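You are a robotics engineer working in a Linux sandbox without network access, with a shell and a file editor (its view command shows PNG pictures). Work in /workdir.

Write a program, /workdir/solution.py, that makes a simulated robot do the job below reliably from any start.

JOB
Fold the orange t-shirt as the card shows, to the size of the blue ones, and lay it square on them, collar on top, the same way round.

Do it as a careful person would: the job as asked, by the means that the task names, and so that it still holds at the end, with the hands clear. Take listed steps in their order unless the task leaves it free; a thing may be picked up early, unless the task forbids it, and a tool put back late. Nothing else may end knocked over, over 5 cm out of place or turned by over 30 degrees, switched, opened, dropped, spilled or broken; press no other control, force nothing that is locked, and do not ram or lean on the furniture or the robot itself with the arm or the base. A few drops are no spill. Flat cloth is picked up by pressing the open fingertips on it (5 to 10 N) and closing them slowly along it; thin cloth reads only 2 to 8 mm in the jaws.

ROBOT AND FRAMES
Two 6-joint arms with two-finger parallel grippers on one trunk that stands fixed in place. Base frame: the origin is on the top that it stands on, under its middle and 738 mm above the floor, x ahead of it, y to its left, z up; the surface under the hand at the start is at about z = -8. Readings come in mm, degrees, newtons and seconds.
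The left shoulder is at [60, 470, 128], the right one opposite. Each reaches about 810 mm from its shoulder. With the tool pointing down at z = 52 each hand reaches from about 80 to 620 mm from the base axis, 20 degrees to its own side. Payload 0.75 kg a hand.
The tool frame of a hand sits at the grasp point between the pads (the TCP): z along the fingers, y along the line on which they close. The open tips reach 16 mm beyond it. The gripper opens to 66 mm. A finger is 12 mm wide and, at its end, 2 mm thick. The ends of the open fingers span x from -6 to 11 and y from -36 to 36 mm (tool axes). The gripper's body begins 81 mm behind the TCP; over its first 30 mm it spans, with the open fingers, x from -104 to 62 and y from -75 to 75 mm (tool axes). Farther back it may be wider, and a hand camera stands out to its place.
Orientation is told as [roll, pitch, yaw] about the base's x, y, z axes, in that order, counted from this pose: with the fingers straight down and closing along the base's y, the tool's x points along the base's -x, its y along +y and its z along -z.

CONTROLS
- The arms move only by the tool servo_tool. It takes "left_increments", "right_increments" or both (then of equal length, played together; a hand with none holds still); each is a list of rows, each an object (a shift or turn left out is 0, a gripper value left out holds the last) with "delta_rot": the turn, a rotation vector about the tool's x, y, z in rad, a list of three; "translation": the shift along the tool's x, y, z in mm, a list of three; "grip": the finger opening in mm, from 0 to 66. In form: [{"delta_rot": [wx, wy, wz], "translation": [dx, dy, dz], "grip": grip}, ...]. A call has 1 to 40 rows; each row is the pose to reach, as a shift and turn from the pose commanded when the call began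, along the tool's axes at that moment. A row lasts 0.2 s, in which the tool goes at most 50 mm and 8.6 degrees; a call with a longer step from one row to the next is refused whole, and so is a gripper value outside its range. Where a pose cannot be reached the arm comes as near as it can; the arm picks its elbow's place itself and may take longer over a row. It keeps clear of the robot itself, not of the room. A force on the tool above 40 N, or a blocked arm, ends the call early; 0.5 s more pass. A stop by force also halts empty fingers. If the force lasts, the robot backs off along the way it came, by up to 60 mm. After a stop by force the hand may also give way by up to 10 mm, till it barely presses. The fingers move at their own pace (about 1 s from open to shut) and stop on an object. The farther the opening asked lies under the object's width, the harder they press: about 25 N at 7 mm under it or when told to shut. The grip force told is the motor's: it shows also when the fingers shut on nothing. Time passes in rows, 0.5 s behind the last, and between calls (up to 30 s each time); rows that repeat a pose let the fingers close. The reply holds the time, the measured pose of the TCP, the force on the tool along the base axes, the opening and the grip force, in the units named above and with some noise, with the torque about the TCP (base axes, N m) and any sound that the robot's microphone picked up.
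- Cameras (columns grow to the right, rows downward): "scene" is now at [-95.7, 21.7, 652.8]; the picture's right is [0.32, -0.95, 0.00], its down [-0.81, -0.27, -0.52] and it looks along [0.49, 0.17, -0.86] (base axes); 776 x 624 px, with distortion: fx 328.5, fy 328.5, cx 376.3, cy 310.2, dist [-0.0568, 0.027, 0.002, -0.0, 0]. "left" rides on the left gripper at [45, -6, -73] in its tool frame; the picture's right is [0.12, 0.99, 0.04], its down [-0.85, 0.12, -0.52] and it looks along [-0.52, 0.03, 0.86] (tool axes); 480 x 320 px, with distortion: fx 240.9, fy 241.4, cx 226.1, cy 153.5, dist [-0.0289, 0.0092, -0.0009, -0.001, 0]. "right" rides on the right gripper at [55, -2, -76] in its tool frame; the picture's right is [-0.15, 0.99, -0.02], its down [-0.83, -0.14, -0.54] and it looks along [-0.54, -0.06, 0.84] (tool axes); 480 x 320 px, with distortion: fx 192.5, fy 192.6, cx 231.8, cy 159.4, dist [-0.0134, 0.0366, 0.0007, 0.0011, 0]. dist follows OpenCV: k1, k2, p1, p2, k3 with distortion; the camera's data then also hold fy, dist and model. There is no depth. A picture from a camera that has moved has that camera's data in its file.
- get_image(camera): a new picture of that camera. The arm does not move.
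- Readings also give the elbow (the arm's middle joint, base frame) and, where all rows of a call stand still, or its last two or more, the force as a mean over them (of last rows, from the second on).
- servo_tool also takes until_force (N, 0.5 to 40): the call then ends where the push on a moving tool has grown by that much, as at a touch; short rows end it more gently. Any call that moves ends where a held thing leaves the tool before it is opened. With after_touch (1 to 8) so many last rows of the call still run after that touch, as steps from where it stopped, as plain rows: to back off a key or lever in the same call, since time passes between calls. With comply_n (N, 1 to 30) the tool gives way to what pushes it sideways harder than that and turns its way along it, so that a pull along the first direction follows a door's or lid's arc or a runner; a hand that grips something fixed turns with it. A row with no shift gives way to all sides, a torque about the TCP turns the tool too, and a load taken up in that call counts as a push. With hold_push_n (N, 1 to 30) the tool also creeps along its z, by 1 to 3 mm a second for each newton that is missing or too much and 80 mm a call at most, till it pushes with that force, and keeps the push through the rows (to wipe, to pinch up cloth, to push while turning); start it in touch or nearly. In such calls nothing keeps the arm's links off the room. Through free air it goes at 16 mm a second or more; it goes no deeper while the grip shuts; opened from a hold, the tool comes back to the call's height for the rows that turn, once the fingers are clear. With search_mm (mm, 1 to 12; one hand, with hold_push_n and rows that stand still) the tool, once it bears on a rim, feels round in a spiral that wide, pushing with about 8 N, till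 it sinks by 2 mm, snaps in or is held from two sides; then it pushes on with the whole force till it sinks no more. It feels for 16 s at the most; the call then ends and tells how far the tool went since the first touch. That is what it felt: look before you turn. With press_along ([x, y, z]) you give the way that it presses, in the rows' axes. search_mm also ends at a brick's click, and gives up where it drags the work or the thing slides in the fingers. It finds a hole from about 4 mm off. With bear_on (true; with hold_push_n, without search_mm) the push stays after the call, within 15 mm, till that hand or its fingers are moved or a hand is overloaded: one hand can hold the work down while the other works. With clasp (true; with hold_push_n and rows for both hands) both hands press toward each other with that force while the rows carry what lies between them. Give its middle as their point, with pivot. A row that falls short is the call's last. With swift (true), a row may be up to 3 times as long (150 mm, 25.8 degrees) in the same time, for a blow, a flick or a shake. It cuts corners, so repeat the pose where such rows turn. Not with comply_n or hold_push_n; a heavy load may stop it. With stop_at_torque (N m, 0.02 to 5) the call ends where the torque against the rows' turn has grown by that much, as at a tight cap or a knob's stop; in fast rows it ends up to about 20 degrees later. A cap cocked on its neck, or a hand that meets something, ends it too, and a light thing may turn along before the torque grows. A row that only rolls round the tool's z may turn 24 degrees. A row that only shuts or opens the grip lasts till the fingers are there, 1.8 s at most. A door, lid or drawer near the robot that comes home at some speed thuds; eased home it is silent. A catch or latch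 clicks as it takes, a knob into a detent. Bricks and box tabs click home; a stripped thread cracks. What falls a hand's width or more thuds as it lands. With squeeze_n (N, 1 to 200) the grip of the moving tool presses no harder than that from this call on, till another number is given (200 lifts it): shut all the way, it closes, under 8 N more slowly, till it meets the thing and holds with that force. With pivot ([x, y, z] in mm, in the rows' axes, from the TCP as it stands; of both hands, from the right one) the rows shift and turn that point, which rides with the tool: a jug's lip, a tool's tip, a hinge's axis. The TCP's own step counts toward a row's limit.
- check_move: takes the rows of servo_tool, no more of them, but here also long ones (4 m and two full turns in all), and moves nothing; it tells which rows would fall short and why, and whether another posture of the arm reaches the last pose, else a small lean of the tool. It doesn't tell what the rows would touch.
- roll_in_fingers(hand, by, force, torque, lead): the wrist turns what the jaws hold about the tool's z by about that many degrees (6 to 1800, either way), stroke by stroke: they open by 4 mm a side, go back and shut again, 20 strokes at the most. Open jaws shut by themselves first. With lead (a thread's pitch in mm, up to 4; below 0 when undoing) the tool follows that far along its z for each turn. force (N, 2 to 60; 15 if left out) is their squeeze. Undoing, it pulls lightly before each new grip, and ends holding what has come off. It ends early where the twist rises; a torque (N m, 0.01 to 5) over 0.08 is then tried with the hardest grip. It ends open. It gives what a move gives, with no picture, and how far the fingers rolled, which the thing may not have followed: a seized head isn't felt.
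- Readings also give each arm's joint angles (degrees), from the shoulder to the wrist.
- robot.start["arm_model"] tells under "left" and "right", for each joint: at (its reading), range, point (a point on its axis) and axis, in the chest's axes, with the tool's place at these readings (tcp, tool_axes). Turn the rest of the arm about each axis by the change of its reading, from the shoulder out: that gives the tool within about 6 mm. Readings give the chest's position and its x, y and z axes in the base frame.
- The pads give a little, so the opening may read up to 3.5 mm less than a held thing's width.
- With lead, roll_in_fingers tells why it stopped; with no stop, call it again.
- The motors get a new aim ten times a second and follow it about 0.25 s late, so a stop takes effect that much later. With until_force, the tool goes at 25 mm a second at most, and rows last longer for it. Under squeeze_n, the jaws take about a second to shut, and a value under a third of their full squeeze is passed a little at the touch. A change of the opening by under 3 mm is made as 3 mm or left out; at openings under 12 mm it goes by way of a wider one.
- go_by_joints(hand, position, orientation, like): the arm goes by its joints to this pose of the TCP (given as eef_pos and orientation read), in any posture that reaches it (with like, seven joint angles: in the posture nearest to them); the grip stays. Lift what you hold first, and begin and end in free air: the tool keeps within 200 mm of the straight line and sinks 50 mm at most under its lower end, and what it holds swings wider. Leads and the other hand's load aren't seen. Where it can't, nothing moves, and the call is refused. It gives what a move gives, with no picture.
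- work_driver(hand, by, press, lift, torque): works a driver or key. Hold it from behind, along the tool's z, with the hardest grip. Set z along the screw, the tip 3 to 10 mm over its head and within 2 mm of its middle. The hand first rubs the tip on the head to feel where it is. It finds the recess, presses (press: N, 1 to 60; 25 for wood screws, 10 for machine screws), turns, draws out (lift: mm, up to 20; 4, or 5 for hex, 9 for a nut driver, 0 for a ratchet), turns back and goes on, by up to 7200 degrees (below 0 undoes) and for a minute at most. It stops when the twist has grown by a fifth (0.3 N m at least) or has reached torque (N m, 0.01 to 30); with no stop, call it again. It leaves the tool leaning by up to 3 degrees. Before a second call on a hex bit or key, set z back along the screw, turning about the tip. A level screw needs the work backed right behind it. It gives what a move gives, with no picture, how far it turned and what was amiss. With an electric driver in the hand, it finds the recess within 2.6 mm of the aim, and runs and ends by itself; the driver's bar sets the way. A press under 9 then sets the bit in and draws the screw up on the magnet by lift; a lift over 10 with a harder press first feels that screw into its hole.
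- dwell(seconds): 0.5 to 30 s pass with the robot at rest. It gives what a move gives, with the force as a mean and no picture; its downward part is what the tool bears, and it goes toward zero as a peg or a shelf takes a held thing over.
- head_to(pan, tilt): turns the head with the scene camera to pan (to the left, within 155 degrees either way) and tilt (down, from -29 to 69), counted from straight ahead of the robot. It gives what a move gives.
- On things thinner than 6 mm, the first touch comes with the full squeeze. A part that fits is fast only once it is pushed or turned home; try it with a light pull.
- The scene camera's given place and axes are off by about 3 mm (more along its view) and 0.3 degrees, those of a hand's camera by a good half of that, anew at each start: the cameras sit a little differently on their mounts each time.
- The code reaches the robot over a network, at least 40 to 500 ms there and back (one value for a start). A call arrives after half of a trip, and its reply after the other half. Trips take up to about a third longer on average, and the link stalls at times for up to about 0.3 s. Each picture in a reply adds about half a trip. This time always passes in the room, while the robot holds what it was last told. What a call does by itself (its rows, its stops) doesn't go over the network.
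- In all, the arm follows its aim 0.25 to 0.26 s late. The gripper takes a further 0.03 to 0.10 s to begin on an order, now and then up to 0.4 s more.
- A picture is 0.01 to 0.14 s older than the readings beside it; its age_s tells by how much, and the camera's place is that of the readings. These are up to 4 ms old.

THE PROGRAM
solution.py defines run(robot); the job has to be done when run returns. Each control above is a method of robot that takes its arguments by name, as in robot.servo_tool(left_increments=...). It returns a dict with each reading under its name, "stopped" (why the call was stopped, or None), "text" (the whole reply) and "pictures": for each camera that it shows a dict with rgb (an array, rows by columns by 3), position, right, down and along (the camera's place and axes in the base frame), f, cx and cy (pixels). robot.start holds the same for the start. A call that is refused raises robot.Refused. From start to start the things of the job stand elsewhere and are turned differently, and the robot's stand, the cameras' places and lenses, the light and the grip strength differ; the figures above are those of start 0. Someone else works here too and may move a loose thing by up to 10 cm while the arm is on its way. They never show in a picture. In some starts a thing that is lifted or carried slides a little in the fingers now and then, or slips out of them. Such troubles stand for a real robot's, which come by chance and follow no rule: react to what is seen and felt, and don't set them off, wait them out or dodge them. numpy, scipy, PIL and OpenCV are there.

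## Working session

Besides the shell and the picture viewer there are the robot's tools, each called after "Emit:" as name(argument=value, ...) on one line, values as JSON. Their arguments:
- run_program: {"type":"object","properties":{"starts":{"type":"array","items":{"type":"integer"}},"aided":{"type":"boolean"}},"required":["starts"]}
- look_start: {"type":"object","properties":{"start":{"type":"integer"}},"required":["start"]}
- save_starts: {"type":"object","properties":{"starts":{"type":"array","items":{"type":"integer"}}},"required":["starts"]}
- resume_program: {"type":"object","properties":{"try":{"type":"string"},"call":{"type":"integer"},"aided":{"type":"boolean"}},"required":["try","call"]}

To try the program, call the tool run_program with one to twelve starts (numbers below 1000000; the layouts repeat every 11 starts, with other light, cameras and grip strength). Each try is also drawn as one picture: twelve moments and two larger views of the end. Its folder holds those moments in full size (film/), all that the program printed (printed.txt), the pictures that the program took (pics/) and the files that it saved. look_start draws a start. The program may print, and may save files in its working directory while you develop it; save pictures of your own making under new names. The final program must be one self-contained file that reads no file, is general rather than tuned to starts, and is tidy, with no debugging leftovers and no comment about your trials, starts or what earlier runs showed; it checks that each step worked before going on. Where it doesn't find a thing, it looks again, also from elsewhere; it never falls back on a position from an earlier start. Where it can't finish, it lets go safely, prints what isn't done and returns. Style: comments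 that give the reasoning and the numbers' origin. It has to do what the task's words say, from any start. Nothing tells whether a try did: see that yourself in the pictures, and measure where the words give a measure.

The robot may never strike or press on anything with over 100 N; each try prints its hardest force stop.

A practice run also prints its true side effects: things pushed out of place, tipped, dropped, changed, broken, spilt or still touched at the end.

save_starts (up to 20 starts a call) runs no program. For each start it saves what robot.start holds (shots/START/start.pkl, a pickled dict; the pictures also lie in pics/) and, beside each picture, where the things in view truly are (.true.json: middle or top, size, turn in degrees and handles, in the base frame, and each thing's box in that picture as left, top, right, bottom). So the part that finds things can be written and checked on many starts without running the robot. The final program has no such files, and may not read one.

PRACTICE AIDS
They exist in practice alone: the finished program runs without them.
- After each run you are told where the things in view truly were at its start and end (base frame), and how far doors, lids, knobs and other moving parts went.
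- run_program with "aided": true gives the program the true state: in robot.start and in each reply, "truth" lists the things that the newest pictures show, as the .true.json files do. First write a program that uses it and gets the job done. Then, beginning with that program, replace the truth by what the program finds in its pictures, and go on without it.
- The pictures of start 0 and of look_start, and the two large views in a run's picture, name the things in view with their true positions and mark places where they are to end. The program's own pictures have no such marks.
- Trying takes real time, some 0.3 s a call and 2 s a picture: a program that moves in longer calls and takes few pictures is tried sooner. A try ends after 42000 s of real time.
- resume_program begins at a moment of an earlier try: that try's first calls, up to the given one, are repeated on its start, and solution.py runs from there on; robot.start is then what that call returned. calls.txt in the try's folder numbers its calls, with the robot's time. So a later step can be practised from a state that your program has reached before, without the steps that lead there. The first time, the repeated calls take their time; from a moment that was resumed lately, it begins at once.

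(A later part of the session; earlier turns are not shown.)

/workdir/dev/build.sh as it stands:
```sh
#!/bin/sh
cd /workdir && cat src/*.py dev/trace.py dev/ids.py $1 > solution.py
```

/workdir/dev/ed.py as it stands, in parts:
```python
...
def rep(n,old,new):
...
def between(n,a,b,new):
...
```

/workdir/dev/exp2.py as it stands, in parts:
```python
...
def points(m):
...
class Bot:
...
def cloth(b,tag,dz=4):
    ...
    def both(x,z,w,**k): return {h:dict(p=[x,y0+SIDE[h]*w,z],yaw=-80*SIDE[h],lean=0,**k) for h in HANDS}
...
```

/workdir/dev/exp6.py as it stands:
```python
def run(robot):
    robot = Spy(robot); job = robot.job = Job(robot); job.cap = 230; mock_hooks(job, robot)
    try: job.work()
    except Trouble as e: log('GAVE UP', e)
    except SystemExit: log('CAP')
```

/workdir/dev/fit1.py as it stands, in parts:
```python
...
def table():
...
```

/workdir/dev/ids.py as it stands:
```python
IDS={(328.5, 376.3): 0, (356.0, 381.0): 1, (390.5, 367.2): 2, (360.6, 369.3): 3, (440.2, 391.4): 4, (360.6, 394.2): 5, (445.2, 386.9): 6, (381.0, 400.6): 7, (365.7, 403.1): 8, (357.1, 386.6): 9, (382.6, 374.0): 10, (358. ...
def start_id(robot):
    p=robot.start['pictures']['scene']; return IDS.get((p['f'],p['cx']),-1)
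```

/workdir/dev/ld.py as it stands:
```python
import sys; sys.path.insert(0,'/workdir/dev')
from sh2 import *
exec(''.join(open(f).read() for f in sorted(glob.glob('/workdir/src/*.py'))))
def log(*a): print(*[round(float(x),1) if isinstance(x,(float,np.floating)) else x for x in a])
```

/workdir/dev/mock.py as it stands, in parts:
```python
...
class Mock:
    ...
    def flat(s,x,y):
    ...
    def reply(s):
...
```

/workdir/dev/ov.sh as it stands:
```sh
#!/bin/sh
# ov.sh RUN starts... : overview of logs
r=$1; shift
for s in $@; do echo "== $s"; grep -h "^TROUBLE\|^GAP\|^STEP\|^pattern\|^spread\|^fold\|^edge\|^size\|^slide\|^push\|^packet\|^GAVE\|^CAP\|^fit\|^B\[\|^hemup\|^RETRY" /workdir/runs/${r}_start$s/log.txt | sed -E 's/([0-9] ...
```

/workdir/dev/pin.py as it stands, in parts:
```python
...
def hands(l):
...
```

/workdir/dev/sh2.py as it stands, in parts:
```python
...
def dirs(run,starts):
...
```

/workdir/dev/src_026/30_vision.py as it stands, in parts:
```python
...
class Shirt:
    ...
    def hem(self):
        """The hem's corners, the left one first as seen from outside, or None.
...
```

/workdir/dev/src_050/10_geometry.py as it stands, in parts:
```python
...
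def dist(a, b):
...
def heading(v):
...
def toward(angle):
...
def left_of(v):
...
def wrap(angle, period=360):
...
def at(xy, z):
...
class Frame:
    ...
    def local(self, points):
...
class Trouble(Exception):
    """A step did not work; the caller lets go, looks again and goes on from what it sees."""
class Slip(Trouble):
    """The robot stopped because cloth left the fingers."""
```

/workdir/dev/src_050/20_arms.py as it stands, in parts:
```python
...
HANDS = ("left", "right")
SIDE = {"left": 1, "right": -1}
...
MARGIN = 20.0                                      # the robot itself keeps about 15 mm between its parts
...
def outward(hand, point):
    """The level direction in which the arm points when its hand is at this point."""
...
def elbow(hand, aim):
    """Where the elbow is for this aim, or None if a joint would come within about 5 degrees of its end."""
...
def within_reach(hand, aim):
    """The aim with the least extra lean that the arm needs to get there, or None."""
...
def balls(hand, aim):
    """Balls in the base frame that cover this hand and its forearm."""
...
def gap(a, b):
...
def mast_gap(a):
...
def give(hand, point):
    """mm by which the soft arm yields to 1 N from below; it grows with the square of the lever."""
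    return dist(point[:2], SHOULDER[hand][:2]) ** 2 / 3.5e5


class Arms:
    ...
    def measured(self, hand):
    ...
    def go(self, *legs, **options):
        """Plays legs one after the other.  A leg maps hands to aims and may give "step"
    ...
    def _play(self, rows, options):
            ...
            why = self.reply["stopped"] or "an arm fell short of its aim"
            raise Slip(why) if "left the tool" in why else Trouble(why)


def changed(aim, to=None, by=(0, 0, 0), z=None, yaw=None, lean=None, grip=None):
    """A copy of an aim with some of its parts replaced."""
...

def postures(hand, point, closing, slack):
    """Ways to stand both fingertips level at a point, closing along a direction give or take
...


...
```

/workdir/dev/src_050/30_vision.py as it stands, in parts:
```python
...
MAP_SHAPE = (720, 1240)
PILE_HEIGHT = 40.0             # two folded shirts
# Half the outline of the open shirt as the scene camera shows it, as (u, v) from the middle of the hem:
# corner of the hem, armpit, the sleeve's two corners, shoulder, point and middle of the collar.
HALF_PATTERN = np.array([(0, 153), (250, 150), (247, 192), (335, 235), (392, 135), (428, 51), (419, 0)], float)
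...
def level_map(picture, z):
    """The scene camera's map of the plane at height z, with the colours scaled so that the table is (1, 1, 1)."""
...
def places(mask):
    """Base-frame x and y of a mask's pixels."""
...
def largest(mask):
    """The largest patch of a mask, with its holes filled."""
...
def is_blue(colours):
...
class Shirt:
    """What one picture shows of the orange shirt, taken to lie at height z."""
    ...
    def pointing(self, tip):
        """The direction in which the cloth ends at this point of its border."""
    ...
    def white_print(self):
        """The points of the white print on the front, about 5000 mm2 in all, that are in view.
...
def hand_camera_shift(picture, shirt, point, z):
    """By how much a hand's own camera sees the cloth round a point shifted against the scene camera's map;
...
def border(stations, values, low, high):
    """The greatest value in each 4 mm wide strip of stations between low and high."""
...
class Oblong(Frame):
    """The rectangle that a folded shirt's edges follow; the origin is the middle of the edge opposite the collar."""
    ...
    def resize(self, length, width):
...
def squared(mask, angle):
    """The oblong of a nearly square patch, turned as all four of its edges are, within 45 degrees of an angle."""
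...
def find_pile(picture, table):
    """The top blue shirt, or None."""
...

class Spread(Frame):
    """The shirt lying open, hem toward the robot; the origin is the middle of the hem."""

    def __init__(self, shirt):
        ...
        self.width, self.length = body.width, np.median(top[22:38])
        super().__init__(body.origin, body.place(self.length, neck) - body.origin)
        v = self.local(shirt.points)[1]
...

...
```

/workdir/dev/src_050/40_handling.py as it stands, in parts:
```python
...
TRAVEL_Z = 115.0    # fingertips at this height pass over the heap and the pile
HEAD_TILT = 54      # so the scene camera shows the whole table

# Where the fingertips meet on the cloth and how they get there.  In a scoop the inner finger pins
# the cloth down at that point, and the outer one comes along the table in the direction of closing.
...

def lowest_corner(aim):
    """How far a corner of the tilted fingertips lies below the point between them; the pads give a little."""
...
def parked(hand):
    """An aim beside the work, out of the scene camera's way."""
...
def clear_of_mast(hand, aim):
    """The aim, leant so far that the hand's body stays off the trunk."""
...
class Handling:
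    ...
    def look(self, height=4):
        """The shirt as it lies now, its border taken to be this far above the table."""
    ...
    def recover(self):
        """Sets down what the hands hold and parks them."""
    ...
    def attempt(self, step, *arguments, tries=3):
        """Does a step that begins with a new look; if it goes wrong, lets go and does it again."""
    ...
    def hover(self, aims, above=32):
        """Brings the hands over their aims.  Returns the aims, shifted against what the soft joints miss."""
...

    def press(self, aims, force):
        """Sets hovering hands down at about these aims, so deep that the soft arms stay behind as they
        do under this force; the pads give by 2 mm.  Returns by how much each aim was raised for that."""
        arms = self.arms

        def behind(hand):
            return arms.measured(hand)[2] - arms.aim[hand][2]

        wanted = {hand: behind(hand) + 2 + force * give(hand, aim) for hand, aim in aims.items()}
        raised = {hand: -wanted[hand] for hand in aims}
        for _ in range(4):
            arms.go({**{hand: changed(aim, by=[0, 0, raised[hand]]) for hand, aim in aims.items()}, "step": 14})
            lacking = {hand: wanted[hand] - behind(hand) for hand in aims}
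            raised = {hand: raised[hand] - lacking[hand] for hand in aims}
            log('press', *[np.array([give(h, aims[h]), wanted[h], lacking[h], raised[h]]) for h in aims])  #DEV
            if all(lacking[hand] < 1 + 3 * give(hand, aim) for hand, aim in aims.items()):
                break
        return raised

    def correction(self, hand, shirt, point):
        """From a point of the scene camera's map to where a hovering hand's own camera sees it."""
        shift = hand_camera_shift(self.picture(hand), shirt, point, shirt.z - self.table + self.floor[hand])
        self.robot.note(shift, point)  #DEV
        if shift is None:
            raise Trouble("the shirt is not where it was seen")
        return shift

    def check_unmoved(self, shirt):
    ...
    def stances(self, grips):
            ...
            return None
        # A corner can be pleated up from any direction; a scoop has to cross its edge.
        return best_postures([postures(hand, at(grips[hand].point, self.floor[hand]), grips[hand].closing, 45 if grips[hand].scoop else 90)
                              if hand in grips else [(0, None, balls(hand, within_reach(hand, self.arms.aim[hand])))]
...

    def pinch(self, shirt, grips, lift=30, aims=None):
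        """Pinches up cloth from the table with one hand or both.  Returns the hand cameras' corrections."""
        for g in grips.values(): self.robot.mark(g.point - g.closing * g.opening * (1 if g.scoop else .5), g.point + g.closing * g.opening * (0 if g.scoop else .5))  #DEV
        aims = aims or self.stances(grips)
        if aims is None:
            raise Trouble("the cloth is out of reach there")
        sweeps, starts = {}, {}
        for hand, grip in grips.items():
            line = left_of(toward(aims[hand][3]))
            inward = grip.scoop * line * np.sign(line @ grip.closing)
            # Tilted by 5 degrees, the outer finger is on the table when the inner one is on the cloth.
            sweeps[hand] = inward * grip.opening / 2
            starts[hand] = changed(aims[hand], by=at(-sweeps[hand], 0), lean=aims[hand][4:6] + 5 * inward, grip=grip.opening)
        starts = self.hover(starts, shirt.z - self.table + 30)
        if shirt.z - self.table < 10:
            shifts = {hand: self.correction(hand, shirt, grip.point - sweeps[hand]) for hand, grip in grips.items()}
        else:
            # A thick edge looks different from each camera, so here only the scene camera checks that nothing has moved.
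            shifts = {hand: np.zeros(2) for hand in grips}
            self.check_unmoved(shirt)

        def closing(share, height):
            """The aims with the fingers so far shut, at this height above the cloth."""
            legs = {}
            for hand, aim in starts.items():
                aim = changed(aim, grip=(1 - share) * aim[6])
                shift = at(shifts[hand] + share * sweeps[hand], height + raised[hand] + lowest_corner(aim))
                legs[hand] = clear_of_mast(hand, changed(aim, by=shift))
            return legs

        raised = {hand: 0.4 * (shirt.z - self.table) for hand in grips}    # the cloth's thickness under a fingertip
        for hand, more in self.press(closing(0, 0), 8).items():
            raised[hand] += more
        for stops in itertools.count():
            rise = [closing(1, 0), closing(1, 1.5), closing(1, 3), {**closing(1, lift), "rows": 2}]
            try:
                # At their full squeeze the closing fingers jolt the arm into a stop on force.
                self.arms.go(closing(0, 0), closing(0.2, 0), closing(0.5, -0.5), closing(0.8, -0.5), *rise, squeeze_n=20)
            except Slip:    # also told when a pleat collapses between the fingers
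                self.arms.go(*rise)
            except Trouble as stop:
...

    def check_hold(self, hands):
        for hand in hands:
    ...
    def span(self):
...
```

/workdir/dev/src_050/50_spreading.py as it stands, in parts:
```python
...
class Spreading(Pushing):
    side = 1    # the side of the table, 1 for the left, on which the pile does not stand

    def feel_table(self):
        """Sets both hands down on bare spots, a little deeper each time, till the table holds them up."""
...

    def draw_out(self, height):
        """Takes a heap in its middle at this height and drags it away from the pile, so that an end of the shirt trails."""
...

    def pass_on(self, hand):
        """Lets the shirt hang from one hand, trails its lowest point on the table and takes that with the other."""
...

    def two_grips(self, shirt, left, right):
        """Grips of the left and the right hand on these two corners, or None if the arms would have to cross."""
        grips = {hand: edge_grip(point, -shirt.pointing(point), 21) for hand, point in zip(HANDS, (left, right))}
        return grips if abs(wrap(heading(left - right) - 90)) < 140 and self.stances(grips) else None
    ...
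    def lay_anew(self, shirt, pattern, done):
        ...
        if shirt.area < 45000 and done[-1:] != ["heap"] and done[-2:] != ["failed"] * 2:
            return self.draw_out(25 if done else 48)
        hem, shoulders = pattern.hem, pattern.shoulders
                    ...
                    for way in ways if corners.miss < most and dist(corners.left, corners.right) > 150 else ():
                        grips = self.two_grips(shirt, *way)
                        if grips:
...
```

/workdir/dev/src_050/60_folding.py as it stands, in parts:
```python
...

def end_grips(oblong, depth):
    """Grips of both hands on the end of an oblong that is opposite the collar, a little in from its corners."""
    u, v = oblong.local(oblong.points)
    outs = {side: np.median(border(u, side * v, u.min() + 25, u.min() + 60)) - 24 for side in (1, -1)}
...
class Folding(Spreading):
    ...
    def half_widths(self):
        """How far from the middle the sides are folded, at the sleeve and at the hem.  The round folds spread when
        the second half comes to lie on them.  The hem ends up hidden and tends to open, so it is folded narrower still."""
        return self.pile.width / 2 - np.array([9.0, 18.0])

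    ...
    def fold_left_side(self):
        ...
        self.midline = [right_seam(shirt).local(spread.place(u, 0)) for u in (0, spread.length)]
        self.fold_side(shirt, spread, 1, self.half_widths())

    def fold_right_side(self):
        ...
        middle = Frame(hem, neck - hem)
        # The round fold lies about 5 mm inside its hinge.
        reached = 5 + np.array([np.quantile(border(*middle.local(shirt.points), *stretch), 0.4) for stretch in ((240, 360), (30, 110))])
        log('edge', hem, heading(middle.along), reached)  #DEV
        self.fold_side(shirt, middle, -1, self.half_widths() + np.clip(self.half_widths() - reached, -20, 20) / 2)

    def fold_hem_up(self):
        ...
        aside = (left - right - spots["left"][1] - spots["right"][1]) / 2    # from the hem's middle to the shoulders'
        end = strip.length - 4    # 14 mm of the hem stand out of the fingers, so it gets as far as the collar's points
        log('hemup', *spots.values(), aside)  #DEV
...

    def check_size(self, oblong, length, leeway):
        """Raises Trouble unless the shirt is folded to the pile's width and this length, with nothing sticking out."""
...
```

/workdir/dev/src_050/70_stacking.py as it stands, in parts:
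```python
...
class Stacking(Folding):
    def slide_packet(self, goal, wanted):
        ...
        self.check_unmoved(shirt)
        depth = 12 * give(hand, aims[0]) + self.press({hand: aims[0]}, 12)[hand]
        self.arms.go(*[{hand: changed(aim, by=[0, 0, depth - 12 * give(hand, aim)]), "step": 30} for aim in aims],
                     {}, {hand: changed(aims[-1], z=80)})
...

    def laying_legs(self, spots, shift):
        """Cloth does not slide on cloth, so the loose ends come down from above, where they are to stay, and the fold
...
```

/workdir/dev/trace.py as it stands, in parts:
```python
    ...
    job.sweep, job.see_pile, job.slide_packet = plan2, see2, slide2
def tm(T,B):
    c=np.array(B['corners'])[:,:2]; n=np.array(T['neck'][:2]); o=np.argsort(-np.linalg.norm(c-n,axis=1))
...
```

View /workdir/pics/a.png

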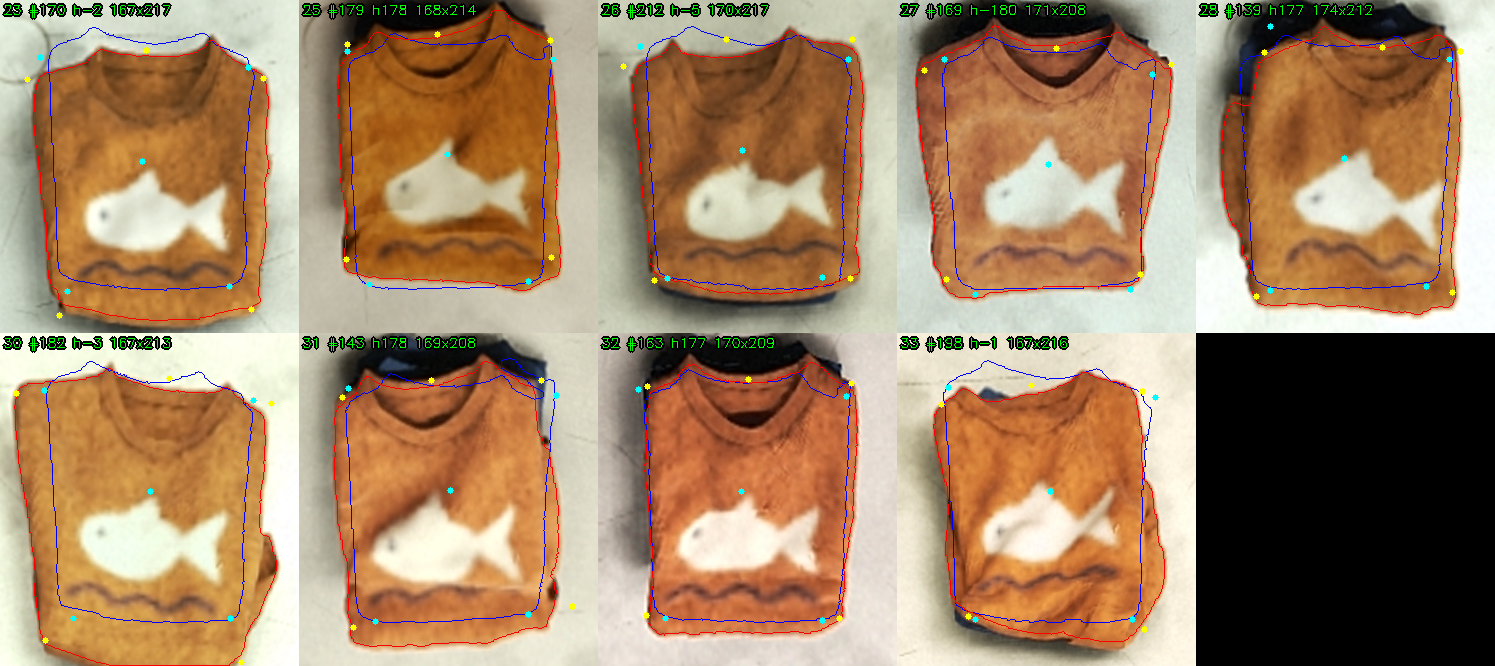

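```bash
cd /workdir && cat > dev/pw.py <<'E'
exec(open('/workdir/dev/ld.py').read())
D=[]
for d in dirs('050','all'):
    S=[s for s in shots(d) if s['cam']=='scene']; n=min([s['n'] for s in S if 'fit' in s['tag']]+[999])
    P=[s for s in S if 'see_pile' in s['tag'] and s['n']<n]
    D.append([(load(s),s) for s in (P[0],P[-1])])
for lo,hi in ((26,26),(20,30),(16,28),(14,32),(18,26)):
    def pile_patch(picture,table,stacked): return largest(is_blue(level_map(picture,table+lo)))&largest(is_blue(level_map(picture,table+hi)))
    R=[]
    for pair in D:
        r=[]
        for p,s in pair:
            o=find_pile(p,s['z']); r+=[o.width,o.length,*o.local(np.array(s['B']['centre'][:2]))]
        R.append(r)
    print(lo,hi,np.mean(R,0).round(1),np.std(R,0).round(1))
E
python3 dev/pw.py
```

```text
26 26 [179.5 213.1 112.    2.3 169.8 213.  112.7   2.5] [1.1 1.5 3.1 6.  4.  3.4 3.5 5. ]
20 30 [175.8 208.1 109.7   2.2 167.8 207.5 110.    2.2] [2.3 3.  2.9 5.9 3.2 4.  3.3 5.2]
16 28 [176.  208.  110.    3.1 168.1 207.  109.9   2.7] [2.9 3.3 3.3 6.7 3.2 3.6 2.6 5.8]
14 32 [173.4 204.4 108.2   2.5 166.5 203.  107.8   2.2] [4.3 4.5 3.1 6.2 3.7 4.1 2.8 5.6]
18 26 [177.4 210.2 111.1   3.3 169.1 209.5 111.1   3. ] [1.9 2.6 3.7 6.8 3.2 3.6 2.9 5.8]
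```

```bash
cd /workdir && ls runs/050_start25/film | tail -4; python3 - <<'E'
import pickle,cv2,glob,numpy as np
for s in (23,25,26,27,28,30,31,32,33):
    S=pickle.load(open(f'/workdir/runs/050_start{s}/shots.pkl','rb')); b=S[-1]
    print(s,round(b['z']),'O',b['T']['centre'][2],b['T']['top_z'],[c[2] for c in b['T']['corners']],'B',b['B']['centre'][2],b['B']['top_z'],'B0',S[1]['B']['centre'][2],S[1]['B']['top_z'])
print(cv2.imread('runs/050_start25/film.png').shape)
ims=[cv2.imread(f'runs/050_start{s}/film.png') for s in (25,26)]
cv2.imwrite('pics/a.png',np.vstack([cv2.resize(i[-int(i.shape[0]*.42):],None,fx=.8,fy=.8) for i in ims]))
E
```

```text
08_280s.png
09_305s.png
10_325s.png
11_338s.png
23 -3 O 44.0 68.0 [54.0, 62.0, 42.0, 45.0] B 23.0 39.0 B0 27.0 38.0
25 -8 O 43.0 70.0 [48.0, 63.0, 32.0, 41.0] B 19.0 35.0 B0 23.0 34.0
26 -2 O 46.0 74.0 [58.0, 63.0, 49.0, 46.0] B 23.0 39.0 B0 27.0 38.0
27 -10 O 39.0 66.0 [56.0, 33.0, 36.0, 29.0] B 16.0 31.0 B0 20.0 31.0
28 -5 O 44.0 71.0 [46.0, 32.0, 60.0, 36.0] B 22.0 37.0 B0 25.0 36.0
30 -1 O 45.0 72.0 [51.0, 34.0, 55.0, 43.0] B 25.0 40.0 B0 29.0 39.0
31 -2 O 44.0 68.0 [37.0, 49.0, 35.0, 39.0] B 22.0 39.0 B0 27.0 37.0
32 -2 O 45.0 66.0 [44.0, 58.0, 47.0, 50.0] B 23.0 38.0 B0 27.0 38.0
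33 -8 O 39.0 71.0 [52.0, 36.0, 41.0, 40.0] B 18.0 34.0 B0 21.0 32.0
(1000, 1280, 3)
```

View /workdir/pics/a.png

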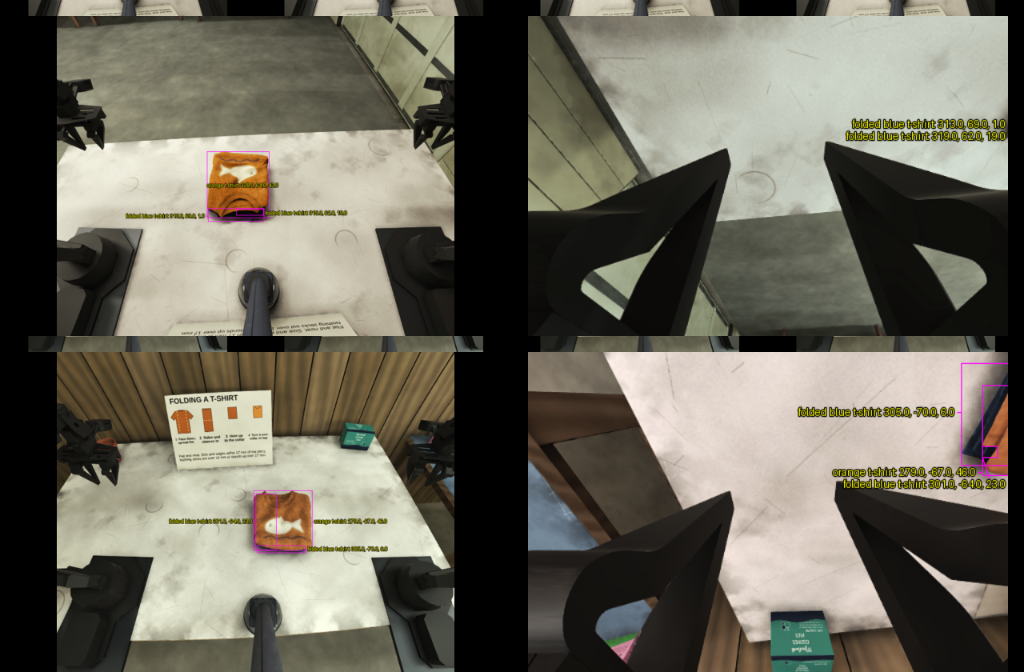

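```bash
cd /workdir && cat dev/ed.py && cat > /tmp/e.py <<'E'
exec(open('/workdir/dev/ed.py').read())
rep(10,'''    """The robot stopped because cloth left the fingers."""
''','''    """The robot stopped because cloth left the fingers."""


class Overload(Trouble):
    """The robot stopped because the force on a hand passed its limit."""

    @property
    def hand(self):
        return "left" if "(left hand)" in str(self) else "right"
''')
rep(20,'''** 2 / 3.5e5''','''** 2 / 4.8e5''')
rep(20,'''            raise Slip(why) if "left the tool" in why else Trouble(why)''','''            raise (Slip if "left the tool" in why else Overload if "the force on the tool" in why else Trouble)(why)''')
s=open('/workdir/src/20_arms.py').read(); open('/workdir/src/20_arms.py','w').write(s[:s.index('def postures')])
rep(40,'''HEAD_TILT = 54      # so the scene camera shows the whole table
''','''HEAD_TILT = 54      # so the scene camera shows the whole table
FRICTION = 4.0      # N that a sinking hand reads in free air
''')
rep(40,'''def lowest_corner(aim):''','''def opened(aim, grip):
    """The aim from which the open fingers close on a grip.  In a scoop they are tilted by 7 degrees,
    so that the outer finger is on the table when the inner one is on a few layers of cloth."""
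    line = left_of(toward(aim[3]))
    inward = grip.scoop * line * np.sign(line @ grip.closing)
    return changed(aim, by=at(-inward * grip.opening / 2, 0), lean=aim[4:6] + 7 * inward, grip=grip.opening)


def postures(hand, grip, z):
    """Ways to take a grip, as (cost, aim, balls), the best first.  Only a lean about the closing line keeps
    the fingertips level; beyond 32 degrees the hand's camera or motor comes too near the table."""
    arm, found = heading(outward(hand, grip.point)), []
    # A corner can be pleated up from any direction; a scoop has to cross its edge.
    slack = 45 if grip.scoop else 90
    for off, flip, lean in itertools.product(range(-slack, slack + 1, 15), (90, -90), range(-32, 33, 8)):
        yaw = arm + wrap(heading(grip.closing) + off + flip - arm)
        aim = np.array([*grip.point, z, yaw, *(lean * toward(yaw)), 0.0])
        tests = (changed(opened(aim, grip), by=[0, 0, -10]), opened(aim, grip), changed(aim, by=[0, 0, 15]), aim)
        if abs(yaw - arm) < 125 and all(elbow(hand, test) is not None for test in tests):
            body = balls(hand, aim)
            if mast_gap(body) > MARGIN:
                found.append((abs(off) + 0.6 * abs(lean) + 0.1 * abs(yaw - arm), aim, body))
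    return sorted(found, key=lambda way: way[0])


def best_postures(ways):
    """Of each hand's postures, the aims of the cheapest pair in which the hands clear each other, or None."""
    for left, right in sorted(itertools.product(*ways), key=lambda pair: pair[0][0] + pair[1][0])[:4000]:
        if gap(left[2], right[2]) > MARGIN:
            return {"left": left[1], "right": right[1]}
    return None


def lowest_corner(aim):''')
between(40,'    def press(self','    def correction(self','''    def press(self, aims, force):
        """Sets hovering hands down at about these aims, till they press with this force.
        Returns by how much each aim was raised for that."""
        arms = self.arms

        def leg(above, step):
            return {**{hand: changed(aim, by=[0, 0, raised[hand] + above]) for hand, aim in aims.items()}, "step": step}

        raised = {hand: arms.aim[hand][2] - arms.measured(hand)[2] - force * give(hand, aim) for hand, aim in aims.items()}
        approach = [leg(7.5, 25)]
        for _ in range(5):
            try:
                arms.go(*approach, leg(0, 4))
            except Overload as stop:
                log('TROUBLE press', stop.hand)  #DEV
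                raised[stop.hand] = raised.get(stop.hand, 0) + 4
            else:
                lacking = {hand: force + FRICTION - arms.reply[hand + "_ft_force"][2] for hand in aims}
                for hand, aim in aims.items():    # cloth and pads yield by a further 0.15 mm a newton
                    raised[hand] -= lacking[hand] * give(hand, aim) + 0.15 * max(lacking[hand], 0)
                log('press', *[np.array([give(h, aims[h]), lacking[h], raised[h]]) for h in aims])  #DEV
                if max(lacking.values()) < 5:
                    break
            approach = []
        return raised

''')
between(40,'''        # A corner can be pleated up from any direction; a scoop has to cross its edge.
        return''','''    def pinch(self''','''        return best_postures([postures(hand, grips[hand], self.floor[hand]) if hand in grips
                              else [(0, None, balls(hand, within_reach(hand, self.arms.aim[hand])))] for hand in HANDS])

''')
between(40,'    def pinch(self','    def check_hold','''    def pinch(self, shirt, grips, lift=30, aims=None):
        """Pinches up cloth from the table with one hand or both.  Returns the hand cameras' corrections."""
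        for g in grips.values(): self.robot.mark(g.point - g.closing * g.opening * (1 if g.scoop else .5), g.point + g.closing * g.opening * (0 if g.scoop else .5))  #DEV
        aims = aims or self.stances(grips)
        if aims is None:
            raise Trouble("the cloth is out of reach there")
        thickness = shirt.z - self.table
        starts = {hand: opened(aims[hand], grip) for hand, grip in grips.items()}
        sweeps = {hand: (aims[hand] - start)[:2] for hand, start in starts.items()}
        starts = self.hover(starts, thickness + 30)
        if thickness < 10:
            shifts = {hand: self.correction(hand, shirt, grip.point - sweeps[hand]) for hand, grip in grips.items()}
        else:
            # A thick edge looks different from each camera, so here only the scene camera checks that nothing has moved.
            shifts = {hand: np.zeros(2) for hand in grips}
            self.check_unmoved(shirt)
        if np.linalg.norm(self.span()) < 140:    # hands so close lean apart, and their cameras look along the edge at a slant
            shifts = {hand: (shifts[hand] @ grip.closing) * grip.closing for hand, grip in grips.items()}

        def closing(share, height):
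            """The aims with the fingers so far shut, at this height above the cloth."""
            legs = {}
            for hand, aim in starts.items():
                aim = changed(aim, grip=(1 - share) * aim[6])
                shift = at(shifts[hand] + share * sweeps[hand], height + raised[hand] + lowest_corner(aim))
                legs[hand] = clear_of_mast(hand, changed(aim, by=shift))
            return legs

        raised = {hand: 0.4 * thickness for hand in HANDS}    # what is left of it under a fingertip
        for hand, more in self.press(closing(0, 0), 11).items():
            raised[hand] += more
        for stops_left in (3, 2, 1, 0):
            rise = [closing(1, 0), closing(1, 1.5), closing(1, 3), {**closing(1, lift), "rows": 2}]
            try:
                # At their full squeeze the closing fingers jolt the arm into a stop on force.
                self.arms.go(closing(0, 0), closing(0.2, 0), closing(0.5, -0.5), closing(0.8, -0.5), *rise, squeeze_n=20)
            except Slip:    # also told when a pleat collapses between the fingers
                self.arms.go(*rise)
            except Overload as stop:
                if not stops_left:
                    raise
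                log('TROUBLE eased', stop.hand)  #DEV
                raised[stop.hand] += 2
                continue
            break
        self.check_hold(grips)
        return shifts

''')
rep(40,'''        shift = hand_camera_shift(''','''        shift = hand_camera_shift(''')

# vision: the collar's place as a function of its own
between(30,'class Spread(Frame)','''        super().__init__(body.origin''','''def collar(u, v):
    """The middle (u, v) of the collar's edge.  Its two points, 104 mm apart, stand out from the line of the
    shoulders.  So may a pleat, hence the pull to the middle."""
    top = np.maximum(border(v, u, -120, 120), u.max() - 60)
    peaks = np.minimum(np.subtract(*(ndimage.gaussian_filter1d(top, blur, mode="nearest") for blur in (1, 4))), 2.5)
    offsets = np.arange(-34, 35, 4)
    return np.median(top[22:38]), offsets[np.argmax(peaks[8:26] + peaks[34:52] - (offsets / 14) ** 2)]


class Spread(Frame):
    """The shirt lying open, hem toward the robot; the origin is the middle of the hem."""

    def __init__(self, shirt):
        body = Oblong(shirt.points[shirt.points[:, 0] < shirt.points[:, 0].min() + 240], [1, 0])
        self.width = body.width
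        self.length, neck = collar(*body.local(shirt.points))
''')
E
python3 /tmp/e.py && sed -n '/^def collar/,/self.missing/p' src/30_vision.py | tail -12
```

```text
import glob
def f(n): return glob.glob(f'/workdir/src/{n}_*.py')[0]
def rep(n,old,new):
    s=open(f(n)).read(); assert s.count(old)==1,(s.count(old),old); open(f(n),'w').write(s.replace(old,new))
def between(n,a,b,new):
    s=open(f(n)).read(); assert s.count(a)==1,(s.count(a),a); i=s.index(a); j=s.index(b,i) if b else len(s); open(f(n),'w').write(s[:i]+new+s[j:])
class Spread(Frame):
    """The shirt lying open, hem toward the robot; the origin is the middle of the hem."""

    def __init__(self, shirt):
        body = Oblong(shirt.points[shirt.points[:, 0] < shirt.points[:, 0].min() + 240], [1, 0])
        self.width = body.width
        self.length, neck = collar(*body.local(shirt.points))
        super().__init__(body.origin, body.place(self.length, neck) - body.origin)
        v = self.local(shirt.points)[1]
        self.sleeve = min(v.max(), -v.min())    # how far the shorter sleeve reaches from the middle
        marks = [(8, 0), (8, 75), (10, 143), (80, 150), (160, 150), (240, 150), (320, 150), (380, 135), (405, 85)]
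        self.missing = value_at(shirt.distance, [self.place(u, side * v) for u, v in marks for side in (1, -1)]).max()
```

```bash
cd /workdir && cat > /tmp/e.py <<'E'
exec(open('/workdir/dev/ed.py').read())
between(50,'    def draw_out(self','    def pass_on','''    def grab(self, hand, spot, height):
        """Takes a handful of loose cloth at this height above the table."""
        aim = changed(parked(hand), to=at(spot, self.floor[hand] + height), yaw=heading(outward(hand, spot)))
        self.arms.go({hand: changed(aim, z=140)}, {hand: aim, "step": 35},
                     *[{hand: changed(aim, by=[0, 0, -1.2 * k], grip=0)} for k in (1, 2, 3, 4, 5)],
                     {hand: changed(aim, z=200, grip=0)}, squeeze_n=20)
        self.check_hold([hand])

    def put_aside(self, spot, height):
        """Lifts the shirt clear of the pile and trails it out on the free side of the table."""
        hand = "left" if spot[1] + 120 * self.side > 0 else "right"
        self.grab(hand, spot, height)
        self.arms.go({hand: self.carried(hand, at(spot, 420))}, {hand: self.carried(hand, [310, 130 * self.side, 400])},
                     {hand: self.carried(hand, [310, self.side * (300 if SIDE[hand] == self.side else 190), 45]), "step": 45})
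        self.let_go([hand])

    def uncover_pile(self):
        """Takes the shirt off the pile if it lies on it, with a grip that stays above or well beside the blue shirts."""
        self.stacked = False
        for deeper in range(4):
            points = self.look(PILE_HEIGHT).points[::10]
            away = cKDTree(self.pile.points).query(points)[0]
            on, beside = points[away < 2], points[away > 60]
            if len(on) < 150:
                return
            part, height = (on, PILE_HEIGHT + 17 - 2 * deeper) if len(on) > len(beside) else (beside, 22 - 8 * deeper)
            log('uncover', len(on), len(beside), height)  #DEV
            with suppress(Trouble):
                self.attempt(self.put_aside, part[dist(part, part.mean(0)).argmin()], height, tries=1)
        raise Trouble("the orange shirt does not come off the pile")

    def draw_out(self, height):
        """Takes a heap in its middle at this height and drags it away from the pile, so that an end of the shirt trails."""
        middle, side = self.look(height - 10).points.mean(0), self.side
        hand = "left" if middle[1] + 30 * side > 0 else "right"
        self.grab(hand, middle, height)
        self.arms.go({hand: self.carried(hand, [310, -70 * side, 370])},
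                     {hand: self.carried(hand, [310, side * (250 if SIDE[hand] == side else 190), 45]), "step": 45})
        self.let_go([hand])
        return "heap"

''')
rep(50,'def two_grips(self, shirt, left, right):','def two_grips(self, shirt, left, right, depth):')
rep(50,'-shirt.pointing(point), 21)','-shirt.pointing(point), depth)')
rep(50,'''                        grips = self.two_grips(shirt, *way)''','''                        # A shallow grip leaves the corner smooth, but it may miss a rumpled one.
                        grips = self.two_grips(shirt, *way, 34 if done[-1:] == ["failed"] else 21)''')
rep(50,'''self.draw_out(25 if done else 48)''','''self.draw_out(20 if self.handled else 48)    # untouched, the heap stands about 70 mm high''')
rep(50,'''on which the pile does not stand
''','''on which the pile does not stand
    handled = False    # whether the shirt has been grabbed yet
''')
rep(50,'''        aim = changed(parked(hand), to=at(spot, self.floor[hand] + height), yaw=heading(outward(hand, spot)))
''','''        aim = changed(parked(hand), to=at(spot, self.floor[hand] + height), yaw=heading(outward(hand, spot)))
        self.handled = True
''')

rep(60,'''        """How far from the middle the sides are folded, at the sleeve and at the hem.  The round folds spread when
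        the second half comes to lie on them.  The hem ends up hidden and tends to open, so it is folded narrower still."""
        return self.pile.width / 2 - np.array([9.0, 18.0])''','''        """How far from the middle the side folds are to lie, at the sleeve and at the hem.
        The hem ends up hidden and tends to open, so it is folded narrower still."""
        return (self.pile.width - STRIP_SPREAD) / 2 - np.array([0.0, 6.0])''')
rep(60,'''

def end_grips''','''
# The round side folds spread: by 5 mm when the second half comes to lie on them, and by 15 more in turning over.
STRIP_SPREAD, PACKET_SPREAD = 20, 15


def end_grips''')
rep(60,'''self.fold_side(shirt, spread, 1, self.half_widths())''','''self.fold_side(shirt, spread, 1, self.half_widths() - 5)    # the fold springs back by that much''')
rep(60,'''        # The round fold lies about 5 mm inside its hinge.
        reached = 5 + np.array(''','''        reached = np.array(''')
rep(60,'''        self.fold_side(shirt, middle, -1, self.half_widths() + np.clip(''','''        # This flap has to climb over the first one, and springs back by 12 mm.
        self.fold_side(shirt, middle, -1, self.half_widths() - 12 + np.clip(''')
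rep(60,'''        end = strip.length - 4    # 14 mm of the hem stand out of the fingers, so it gets as far as the collar's points''','''        end = strip.length + 10    # as far as the collar's points''')
between(60,'    def check_size',None,'''    def check_size(self, oblong, width, length, leeway):
        """Raises Trouble unless the shirt is folded to about this size, with little sticking out."""
        u, v = oblong.local(oblong.points)
        beyond = max(abs(v).max() - oblong.width / 2, -u.min(), u.max() - oblong.length - COLLAR_POINTS)
        log('size', oblong.middle, heading(oblong.along), 'w', oblong.width, 'l', oblong.length, 'beyond', beyond)  #DEV
        if max(abs(oblong.width - width) - 13, abs(oblong.length - length) - 0.08 * length, beyond - 17) > leeway:
            raise Trouble(f"it is folded to {oblong.width:.0f} by {oblong.length:.0f} mm, with {beyond:.0f} mm sticking out")

    def fold(self, leeway):
        pile = self.pile
        self.attempt(self.fold_left_side)
        self.attempt(self.fold_right_side)
        self.check_size(Oblong(self.look(8).points, [1, 0]), pile.width - STRIP_SPREAD, 2 * pile.length, leeway)
        self.attempt(self.fold_hem_up)
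        self.check_size(squared(self.look(14).mask, 0), pile.width - PACKET_SPREAD, pile.length - 6, leeway)


''')
rep(30,'''PILE_HEIGHT = 40.0             # two folded shirts
''','''PILE_HEIGHT = 40.0             # two folded shirts
COLLAR_POINTS = 14.0           # so far they stand out of a folded shirt, of the blue ones too
''')

rep(70,'''        depth = 12 * give(hand, aims[0]) + self.press({hand: aims[0]}, 12)[hand]
        self.arms.go(*[{hand: changed(aim, by=[0, 0, depth - 12 * give(hand, aim)])''','''        depth = 16 * give(hand, aims[0]) + self.press({hand: aims[0]}, 16)[hand]
        self.arms.go(*[{hand: changed(aim, by=[0, 0, depth - 16 * give(hand, aim)])''')
between(70,'    def laying_legs',None,'''    def take_packet(self, leeway):
        """Takes the packet by its fold with both hands.  Returns it and the hands' spots (u, v) on it."""
        pile, shirt = self.pile, self.look(20)
        packet = squared(shirt.mask, heading(-pile.along))
        self.check_size(packet, pile.width - PACKET_SPREAD, pile.length - 6, leeway + 5)
        grips = end_grips(packet, FOLD_GRIP)
        spots = {hand: packet.local(grip.point) for hand, grip in grips.items()}
        self.pinch(shirt, grips, lift=14, aims=self.holding(packet, spots, 0, 0))
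        return packet, spots

    def laying_legs(self, spots, shift):
        """Cloth does not slide on cloth, so the loose ends come down from above, where they are to stay, and the fold
        follows in an arc.  They hang 195 mm below the hands and 20 to 45 mm ahead of them.  The legs count from the
        pile's edge at the collar, shifted along u."""
        return [self.holding(self.pile, spots, self.pile.length + shift - FOLD_GRIP - ahead, z, pitch)
                for ahead, z, pitch in ((-45, 270, 0), (-22, 242, 0), (-17, 212, 0), (42, 216, 0), (90, 202, 8),
                                        (143, 156, 20), (177, 103, 28), (191, PILE_HEIGHT + 24, 28))]

    def lay_on_pile(self, packet, spots):
        """Hangs the packet up by its fold and lays it down with the other face up, the collar first."""
        arms, pile = self.arms, self.pile
        # 3 mm outward each keep the fold taut.
        spots = {hand: (u, v + 3 * np.sign(v)) for hand, (u, v) in spots.items()}
        arms.go(*[self.holding(packet, spots, *leg, step=32) for leg in ((25, 90), (90, 170), (120, 215), (120, 270))])
        self.check_hold(HANDS)
        spots = {hand: (FOLD_GRIP, -v) for hand, (u, v) in spots.items()}
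        legs = self.laying_legs(spots, 0)
        arms.go(*legs[:2])    # the pause after a call lets the swing die down
        arms.go(*legs[2:])
        self.check_hold(HANDS)
        miss = collar(*pile.local(self.look(PILE_HEIGHT + 3).points))[0] - pile.length
        log('miss', miss)  #DEV
        if abs(miss) > 13:
            # With the same grip it comes down in the same way again, so it is peeled off and laid further on.
            # The fold then moves as much as the collar, so only a part of the miss is made up.
            again = self.laying_legs(spots, np.clip(-0.65 * miss, -25, 25))
            arms.go(*legs[-2:2:-1], *again[:2])
            arms.go(*again[2:])
            self.check_hold(HANDS)
        self.let_go(HANDS, away={hand: -22 * pile.along for hand in HANDS})
        self.stacked = True

    def judge(self, leeway):
        """Raises Trouble unless the shirt lies on the pile as the card asks; 3 of its 17 mm are kept for errors of seeing."""
        pile, shirt = self.pile, self.look(PILE_HEIGHT + 3)
        u, v = pile.local(shirt.points)
        top, neck = collar(u, v)
        points = u.max() - top - COLLAR_POINTS
        # A thick edge that faces away from the camera is seen at its top, 15 mm higher.
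        u, v = pile.local(places(shirt.mask & Shirt(shirt.picture, shirt.z + 15).mask))
        borders = border(u, v, 25, top - 35), border(u, -v, 25, top - 35), border(v, -u, -60, 60)
        left, right, fold = map(np.median, borders)
        width = pile.width - 3    # sliding has drawn the top blue shirt in a little
        edges = max(abs(top - pile.length), abs(fold), *(abs(side - width / 2).max() for side in borders[:2]))
        faults = {"its edges are off the pile's": edges - 14,
                  "it is not of the blue ones' size": max(abs(left + right - width), abs(top + fold - pile.length)) - 14,
                  "a part of it sticks out": max(v.max() - left, -v.min() - right, -u.min() - fold, points) - 10,
                  "its collar is not in the middle": abs(neck - (left - right) / 2) - 14,
                  "its front is not smooth": (5000 - len(shirt.white_print())) / 100}
        log('judge', np.array([top - pile.length, fold, left, right, neck]), len(shirt.white_print()), np.array(list(faults.values())))  #DEV
        log(tm(self.robot.T, self.robot.B))  #DEV
        worst = max(faults, key=faults.get)
        if faults[worst] > leeway:
            raise Trouble(worst)


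# ---------------------------------------------------------------------------
# The job.  Cloth falls differently each time, so a shirt that has not come out
# neatly is taken up and folded again.
# ---------------------------------------------------------------------------

LAST_ROUND = 1900    # s; a round takes about 330, and the first one to begin after this is the last


class Job(Stacking):
    def fold_and_stack(self):
        """Returns why the shirt does not lie neatly on the pile in the end, or None if it does."""
        for number in itertools.count():
            time = self.arms.reply["time_s"]
            last = time > LAST_ROUND or number > 15
            leeway = np.clip((time - 500) / 200, 0, 8)    # from the card's 17 mm to the 25 that still count as neat
            log('ROUND', number, time, leeway)  #DEV
            try:
                if number:
                    self.uncover_pile()
                self.clear_table()
                self.spread_out()
                self.fold(leeway + 30 * last)
                self.swap_places()
                self.lay_on_pile(*self.attempt(self.take_packet, leeway + 30 * last, tries=2))
                self.judge(leeway)
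                return None
            except (Trouble, self.robot.Refused) as trouble:
                log('RETRY', trouble)  #DEV
                self.recover()
                if last:
                    return str(trouble)

    def put_pile_back(self):
        """It may end 50 mm and 30 degrees off; about half of that is kept for errors of seeing."""
        if not self.stacked:
            self.uncover_pile()
        self.slide_pile(self.home, lambda way, turn: np.linalg.norm(way) < 22 and abs(turn) < 14)
        log(tm(self.robot.T, self.robot.B))  #DEV
        if self.stacked and len(self.look(PILE_HEIGHT + 15).white_print()) < 3500:
            raise Trouble("the orange shirt has been rumpled on the way")


def run(robot):
    job = Job(robot)
    robot = job.robot = job.arms.robot = Spy(robot); robot.job = job; job.cap = CAP; mock_hooks(job, robot)  #DEV
    undone = "the orange shirt is not folded"
    try:
        job.attempt(job.survey)
        why = job.fold_and_stack()
        if why:
            print(f"Not done: the orange shirt does not lie neatly on the pile: {why}.")
        undone = "the pile is not back in its place as it should be"
        job.put_pile_back()
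    except (Trouble, robot.Refused) as trouble:
        with suppress(Trouble, robot.Refused):
            job.recover()
        print(f"Not done: {undone}: {trouble}.")
    except SystemExit: log('CAP')  #DEV
''')
E
python3 /tmp/e.py && echo "CAP = 420" > dev/exp6.py && cat dev/exp7.py dev/runmock.py; sed -i 's/^def tm(T,B):$/def tm(T,B):\n    if not T or not B: return "B[?]"/' dev/trace.py; sed -i 's/\^RETRY"/^RETRY\\|^ROUND\\|^judge\\|^miss\\|^uncover"/' dev/ov.sh
```

```text
def run(robot):
    robot = Spy(robot); job = robot.job = Job(robot); job.cap = 260; mock_hooks(job, robot)
    job.spread_out = lambda: robot.r.flat(110, 0)
    try: job.work()
    except Trouble as e: log('GAVE UP', e)
import sys,os,runpy,time,shutil,traceback; sys.path.insert(0,'/workdir/dev')
from mock import *
state=sys.argv[1]
for st in map(int,sys.argv[2].split(',')):
    d=f'/workdir/runs/mock_start{st}'; shutil.rmtree(d,ignore_errors=True); os.makedirs(d+'/pics'); os.chdir(d); t=time.time()
    m=Mock(st,state,seed=st+100*int(sys.argv[3]) if len(sys.argv)>3 else st)
    try: runpy.run_path('/workdir/solution.py')['run'](m)
    except Exception: traceback.print_exc()
    S=pickle.load(open('shots.pkl','rb')) if os.path.exists('shots.pkl') else []
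    for k,(im,s) in enumerate(zip(m.pics[1:],S)): cv2.imwrite(f'pics/{k+1:03d}_{s["cam"]}.png',im[:,:,::-1])
    print('start',st,'robot s',round(m.t),'busy',round(m.busy),'real',round(time.time()-t))
```

```bash
cd /workdir && cat > dev/exp7.py <<'E'
CAP = 260; LAST_ROUND = 150
Job.spread_out = lambda self: self.robot.r.flat(110, 0)
E
sh dev/build.sh dev/exp7.py && timeout 560 python3 dev/runmock.py down 0,6; sh dev/ov.sh mock 0 6
```

```text
Not done: the orange shirt does not lie neatly on the pile: its front is not smooth.
Not done: the pile is not back in its place as it should be: the orange shirt has been rumpled on the way.
start 0 robot s 281 busy 70 real 16
Not done: the orange shirt does not lie neatly on the pile: its edges are off the pile's.
Not done: the pile is not back in its place as it should be: the orange shirt has been rumpled on the way.
start 6 robot s 311 busy 80 real 19
== 0
ROUND 0 11 0
fold 133 67 0 -108;edge [109 7] -1 [75 59];fold 137 69 0 108;size [318 3] -0 w 141 l 428 beyond 10;RETRY it is folded to 141 by 428 mm, with 11 mm sticking out;ROUND 1 57 0;fold 133 67 0 -108;edge [109 7] -1 [75 59];fold 137 69 0 108;size [317 4] 0 w 141 l 427 beyond 12;RETRY it is folded to 141 by 427 mm, with 13 mm sticking out;ROUND 2 91 0;fold 133 67 0 -108;edge [109 7] -1 [75 59];fold 137 69 0 108;size [318 3] 0 w 141 l 428 beyond 14;RETRY it is folded to 141 by 428 mm, with 14 mm sticking out;ROUND 3 125 0;fold 133 67 0 -108;edge [107 7] -1 [75 62];fold 137 70 0 108;size [317 3] 0 w 140 l 427 beyond 14;RETRY it is folded to 141 by 427 mm, with 15 mm sticking out;ROUND 4 159 0;fold 133 67 0 -108;edge [109 7] -1 [75 59];fold 137 69 0 108;size [318 4] 0 w 140 l 428 beyond 10;hemup [27 53 ] [26 -61 ] 1;size [435 1] -1 w 154 l 220 beyond 8
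slide [435 1] -1 154 220 -> [280 190] -180;size [269 183] 178 w 150 l 205 beyond 7;miss -23;judge [-20 -30 78 72 -2 ] 696 [16 36 1 -9 43 ];B[(0,-70),(0,70),(202,-93),(204,93)] O[(90,69),(183,76),(192,39),(197,-57)] neck(197,3) hem[(192,39),(197,-57)] sl[(90,69),(183,76)] top41;RETRY its front is not smooth;push left 270 [46 87] -> [205 -183] -0;B[(0,-70),(0,70),(202,-93),(204,93)] O[(90,69),(183,75),(193,39),(197,-56)] neck(197,4) hem[(193,39),(197,-56)] sl[(90,69),(183,75)] top41;
== 6
ROUND 0 11 0
fold 131 65 0 -108;edge [110 6] -1 [77 66];fold 134 70 0 108;size [318 3] -0 w 144 l 424 beyond 12;RETRY it is folded to 144 by 425 mm, with 12 mm sticking out;ROUND 1 45 0;fold 131 65 0 -108;edge [110 6] -1 [77 66];fold 134 70 0 108;size [318 3] -0 w 144 l 424 beyond 6;RETRY it is folded to 144 by 425 mm, with 7 mm sticking out;ROUND 2 79 0;fold 131 65 0 -108;edge [110 6] -1 [77 67];fold 135 71 0 108;size [318 4] -0 w 143 l 424 beyond 8;RETRY it is folded to 143 by 425 mm, with 9 mm sticking out;ROUND 3 113 0;fold 131 65 0 -108;edge [110 6] -1 [77 66];fold 135 70 0 108;size [318 4 ] -0 w 142 l 424 beyond 8;RETRY it is folded to 142 by 425 mm, with 9 mm sticking out;ROUND 4 147 0;fold 131 65 0 -108;edge [110 6] -1 [77 66];fold 135 70 0 108;size [318 3] -0 w 142 l 424 beyond 9;RETRY it is folded to 143 by 425 mm, with 9 mm sticking out;ROUND 5 181 0;fold 131 65 0 -108;edge [110 6] -1 [77 66];fold 135 70 0 108;size [318 4 ] -0 w 142 l 424 beyond 8;hemup [31 55] [26 -58] -0;size [436 1 ] 1 w 154 l 212 beyond 8
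slide [436 1 ] 1 154 212 -> [280 -190] -0;size [274 -184] 3 w 153 l 212 beyond 7;miss -18;judge [-19 -37 83 82 6 ] 0 [162 43 -4 -8 50 ];B[(-1,-70),(1,70),(203,-93),(204,93)] O[(178,-75),(179,57),(195,-64),(203,85)] neck(204,7) hem[(203,85),(178,-75)] sl[(195,-64),(179,57)] top39;RETRY its edges are off the pile's;push right 270 [-27 89] -> [279 268] 165;push left 270 [-12 89] -> [290 379 ] -178;B[(-1,-70),(1,70),(203,-93),(204,93)] O[(178,-75),(178,58),(195,-64),(203,85)] neck(203,6) hem[(203,85),(178,-75)] sl[(195,-64),(178,58)] top39;
```

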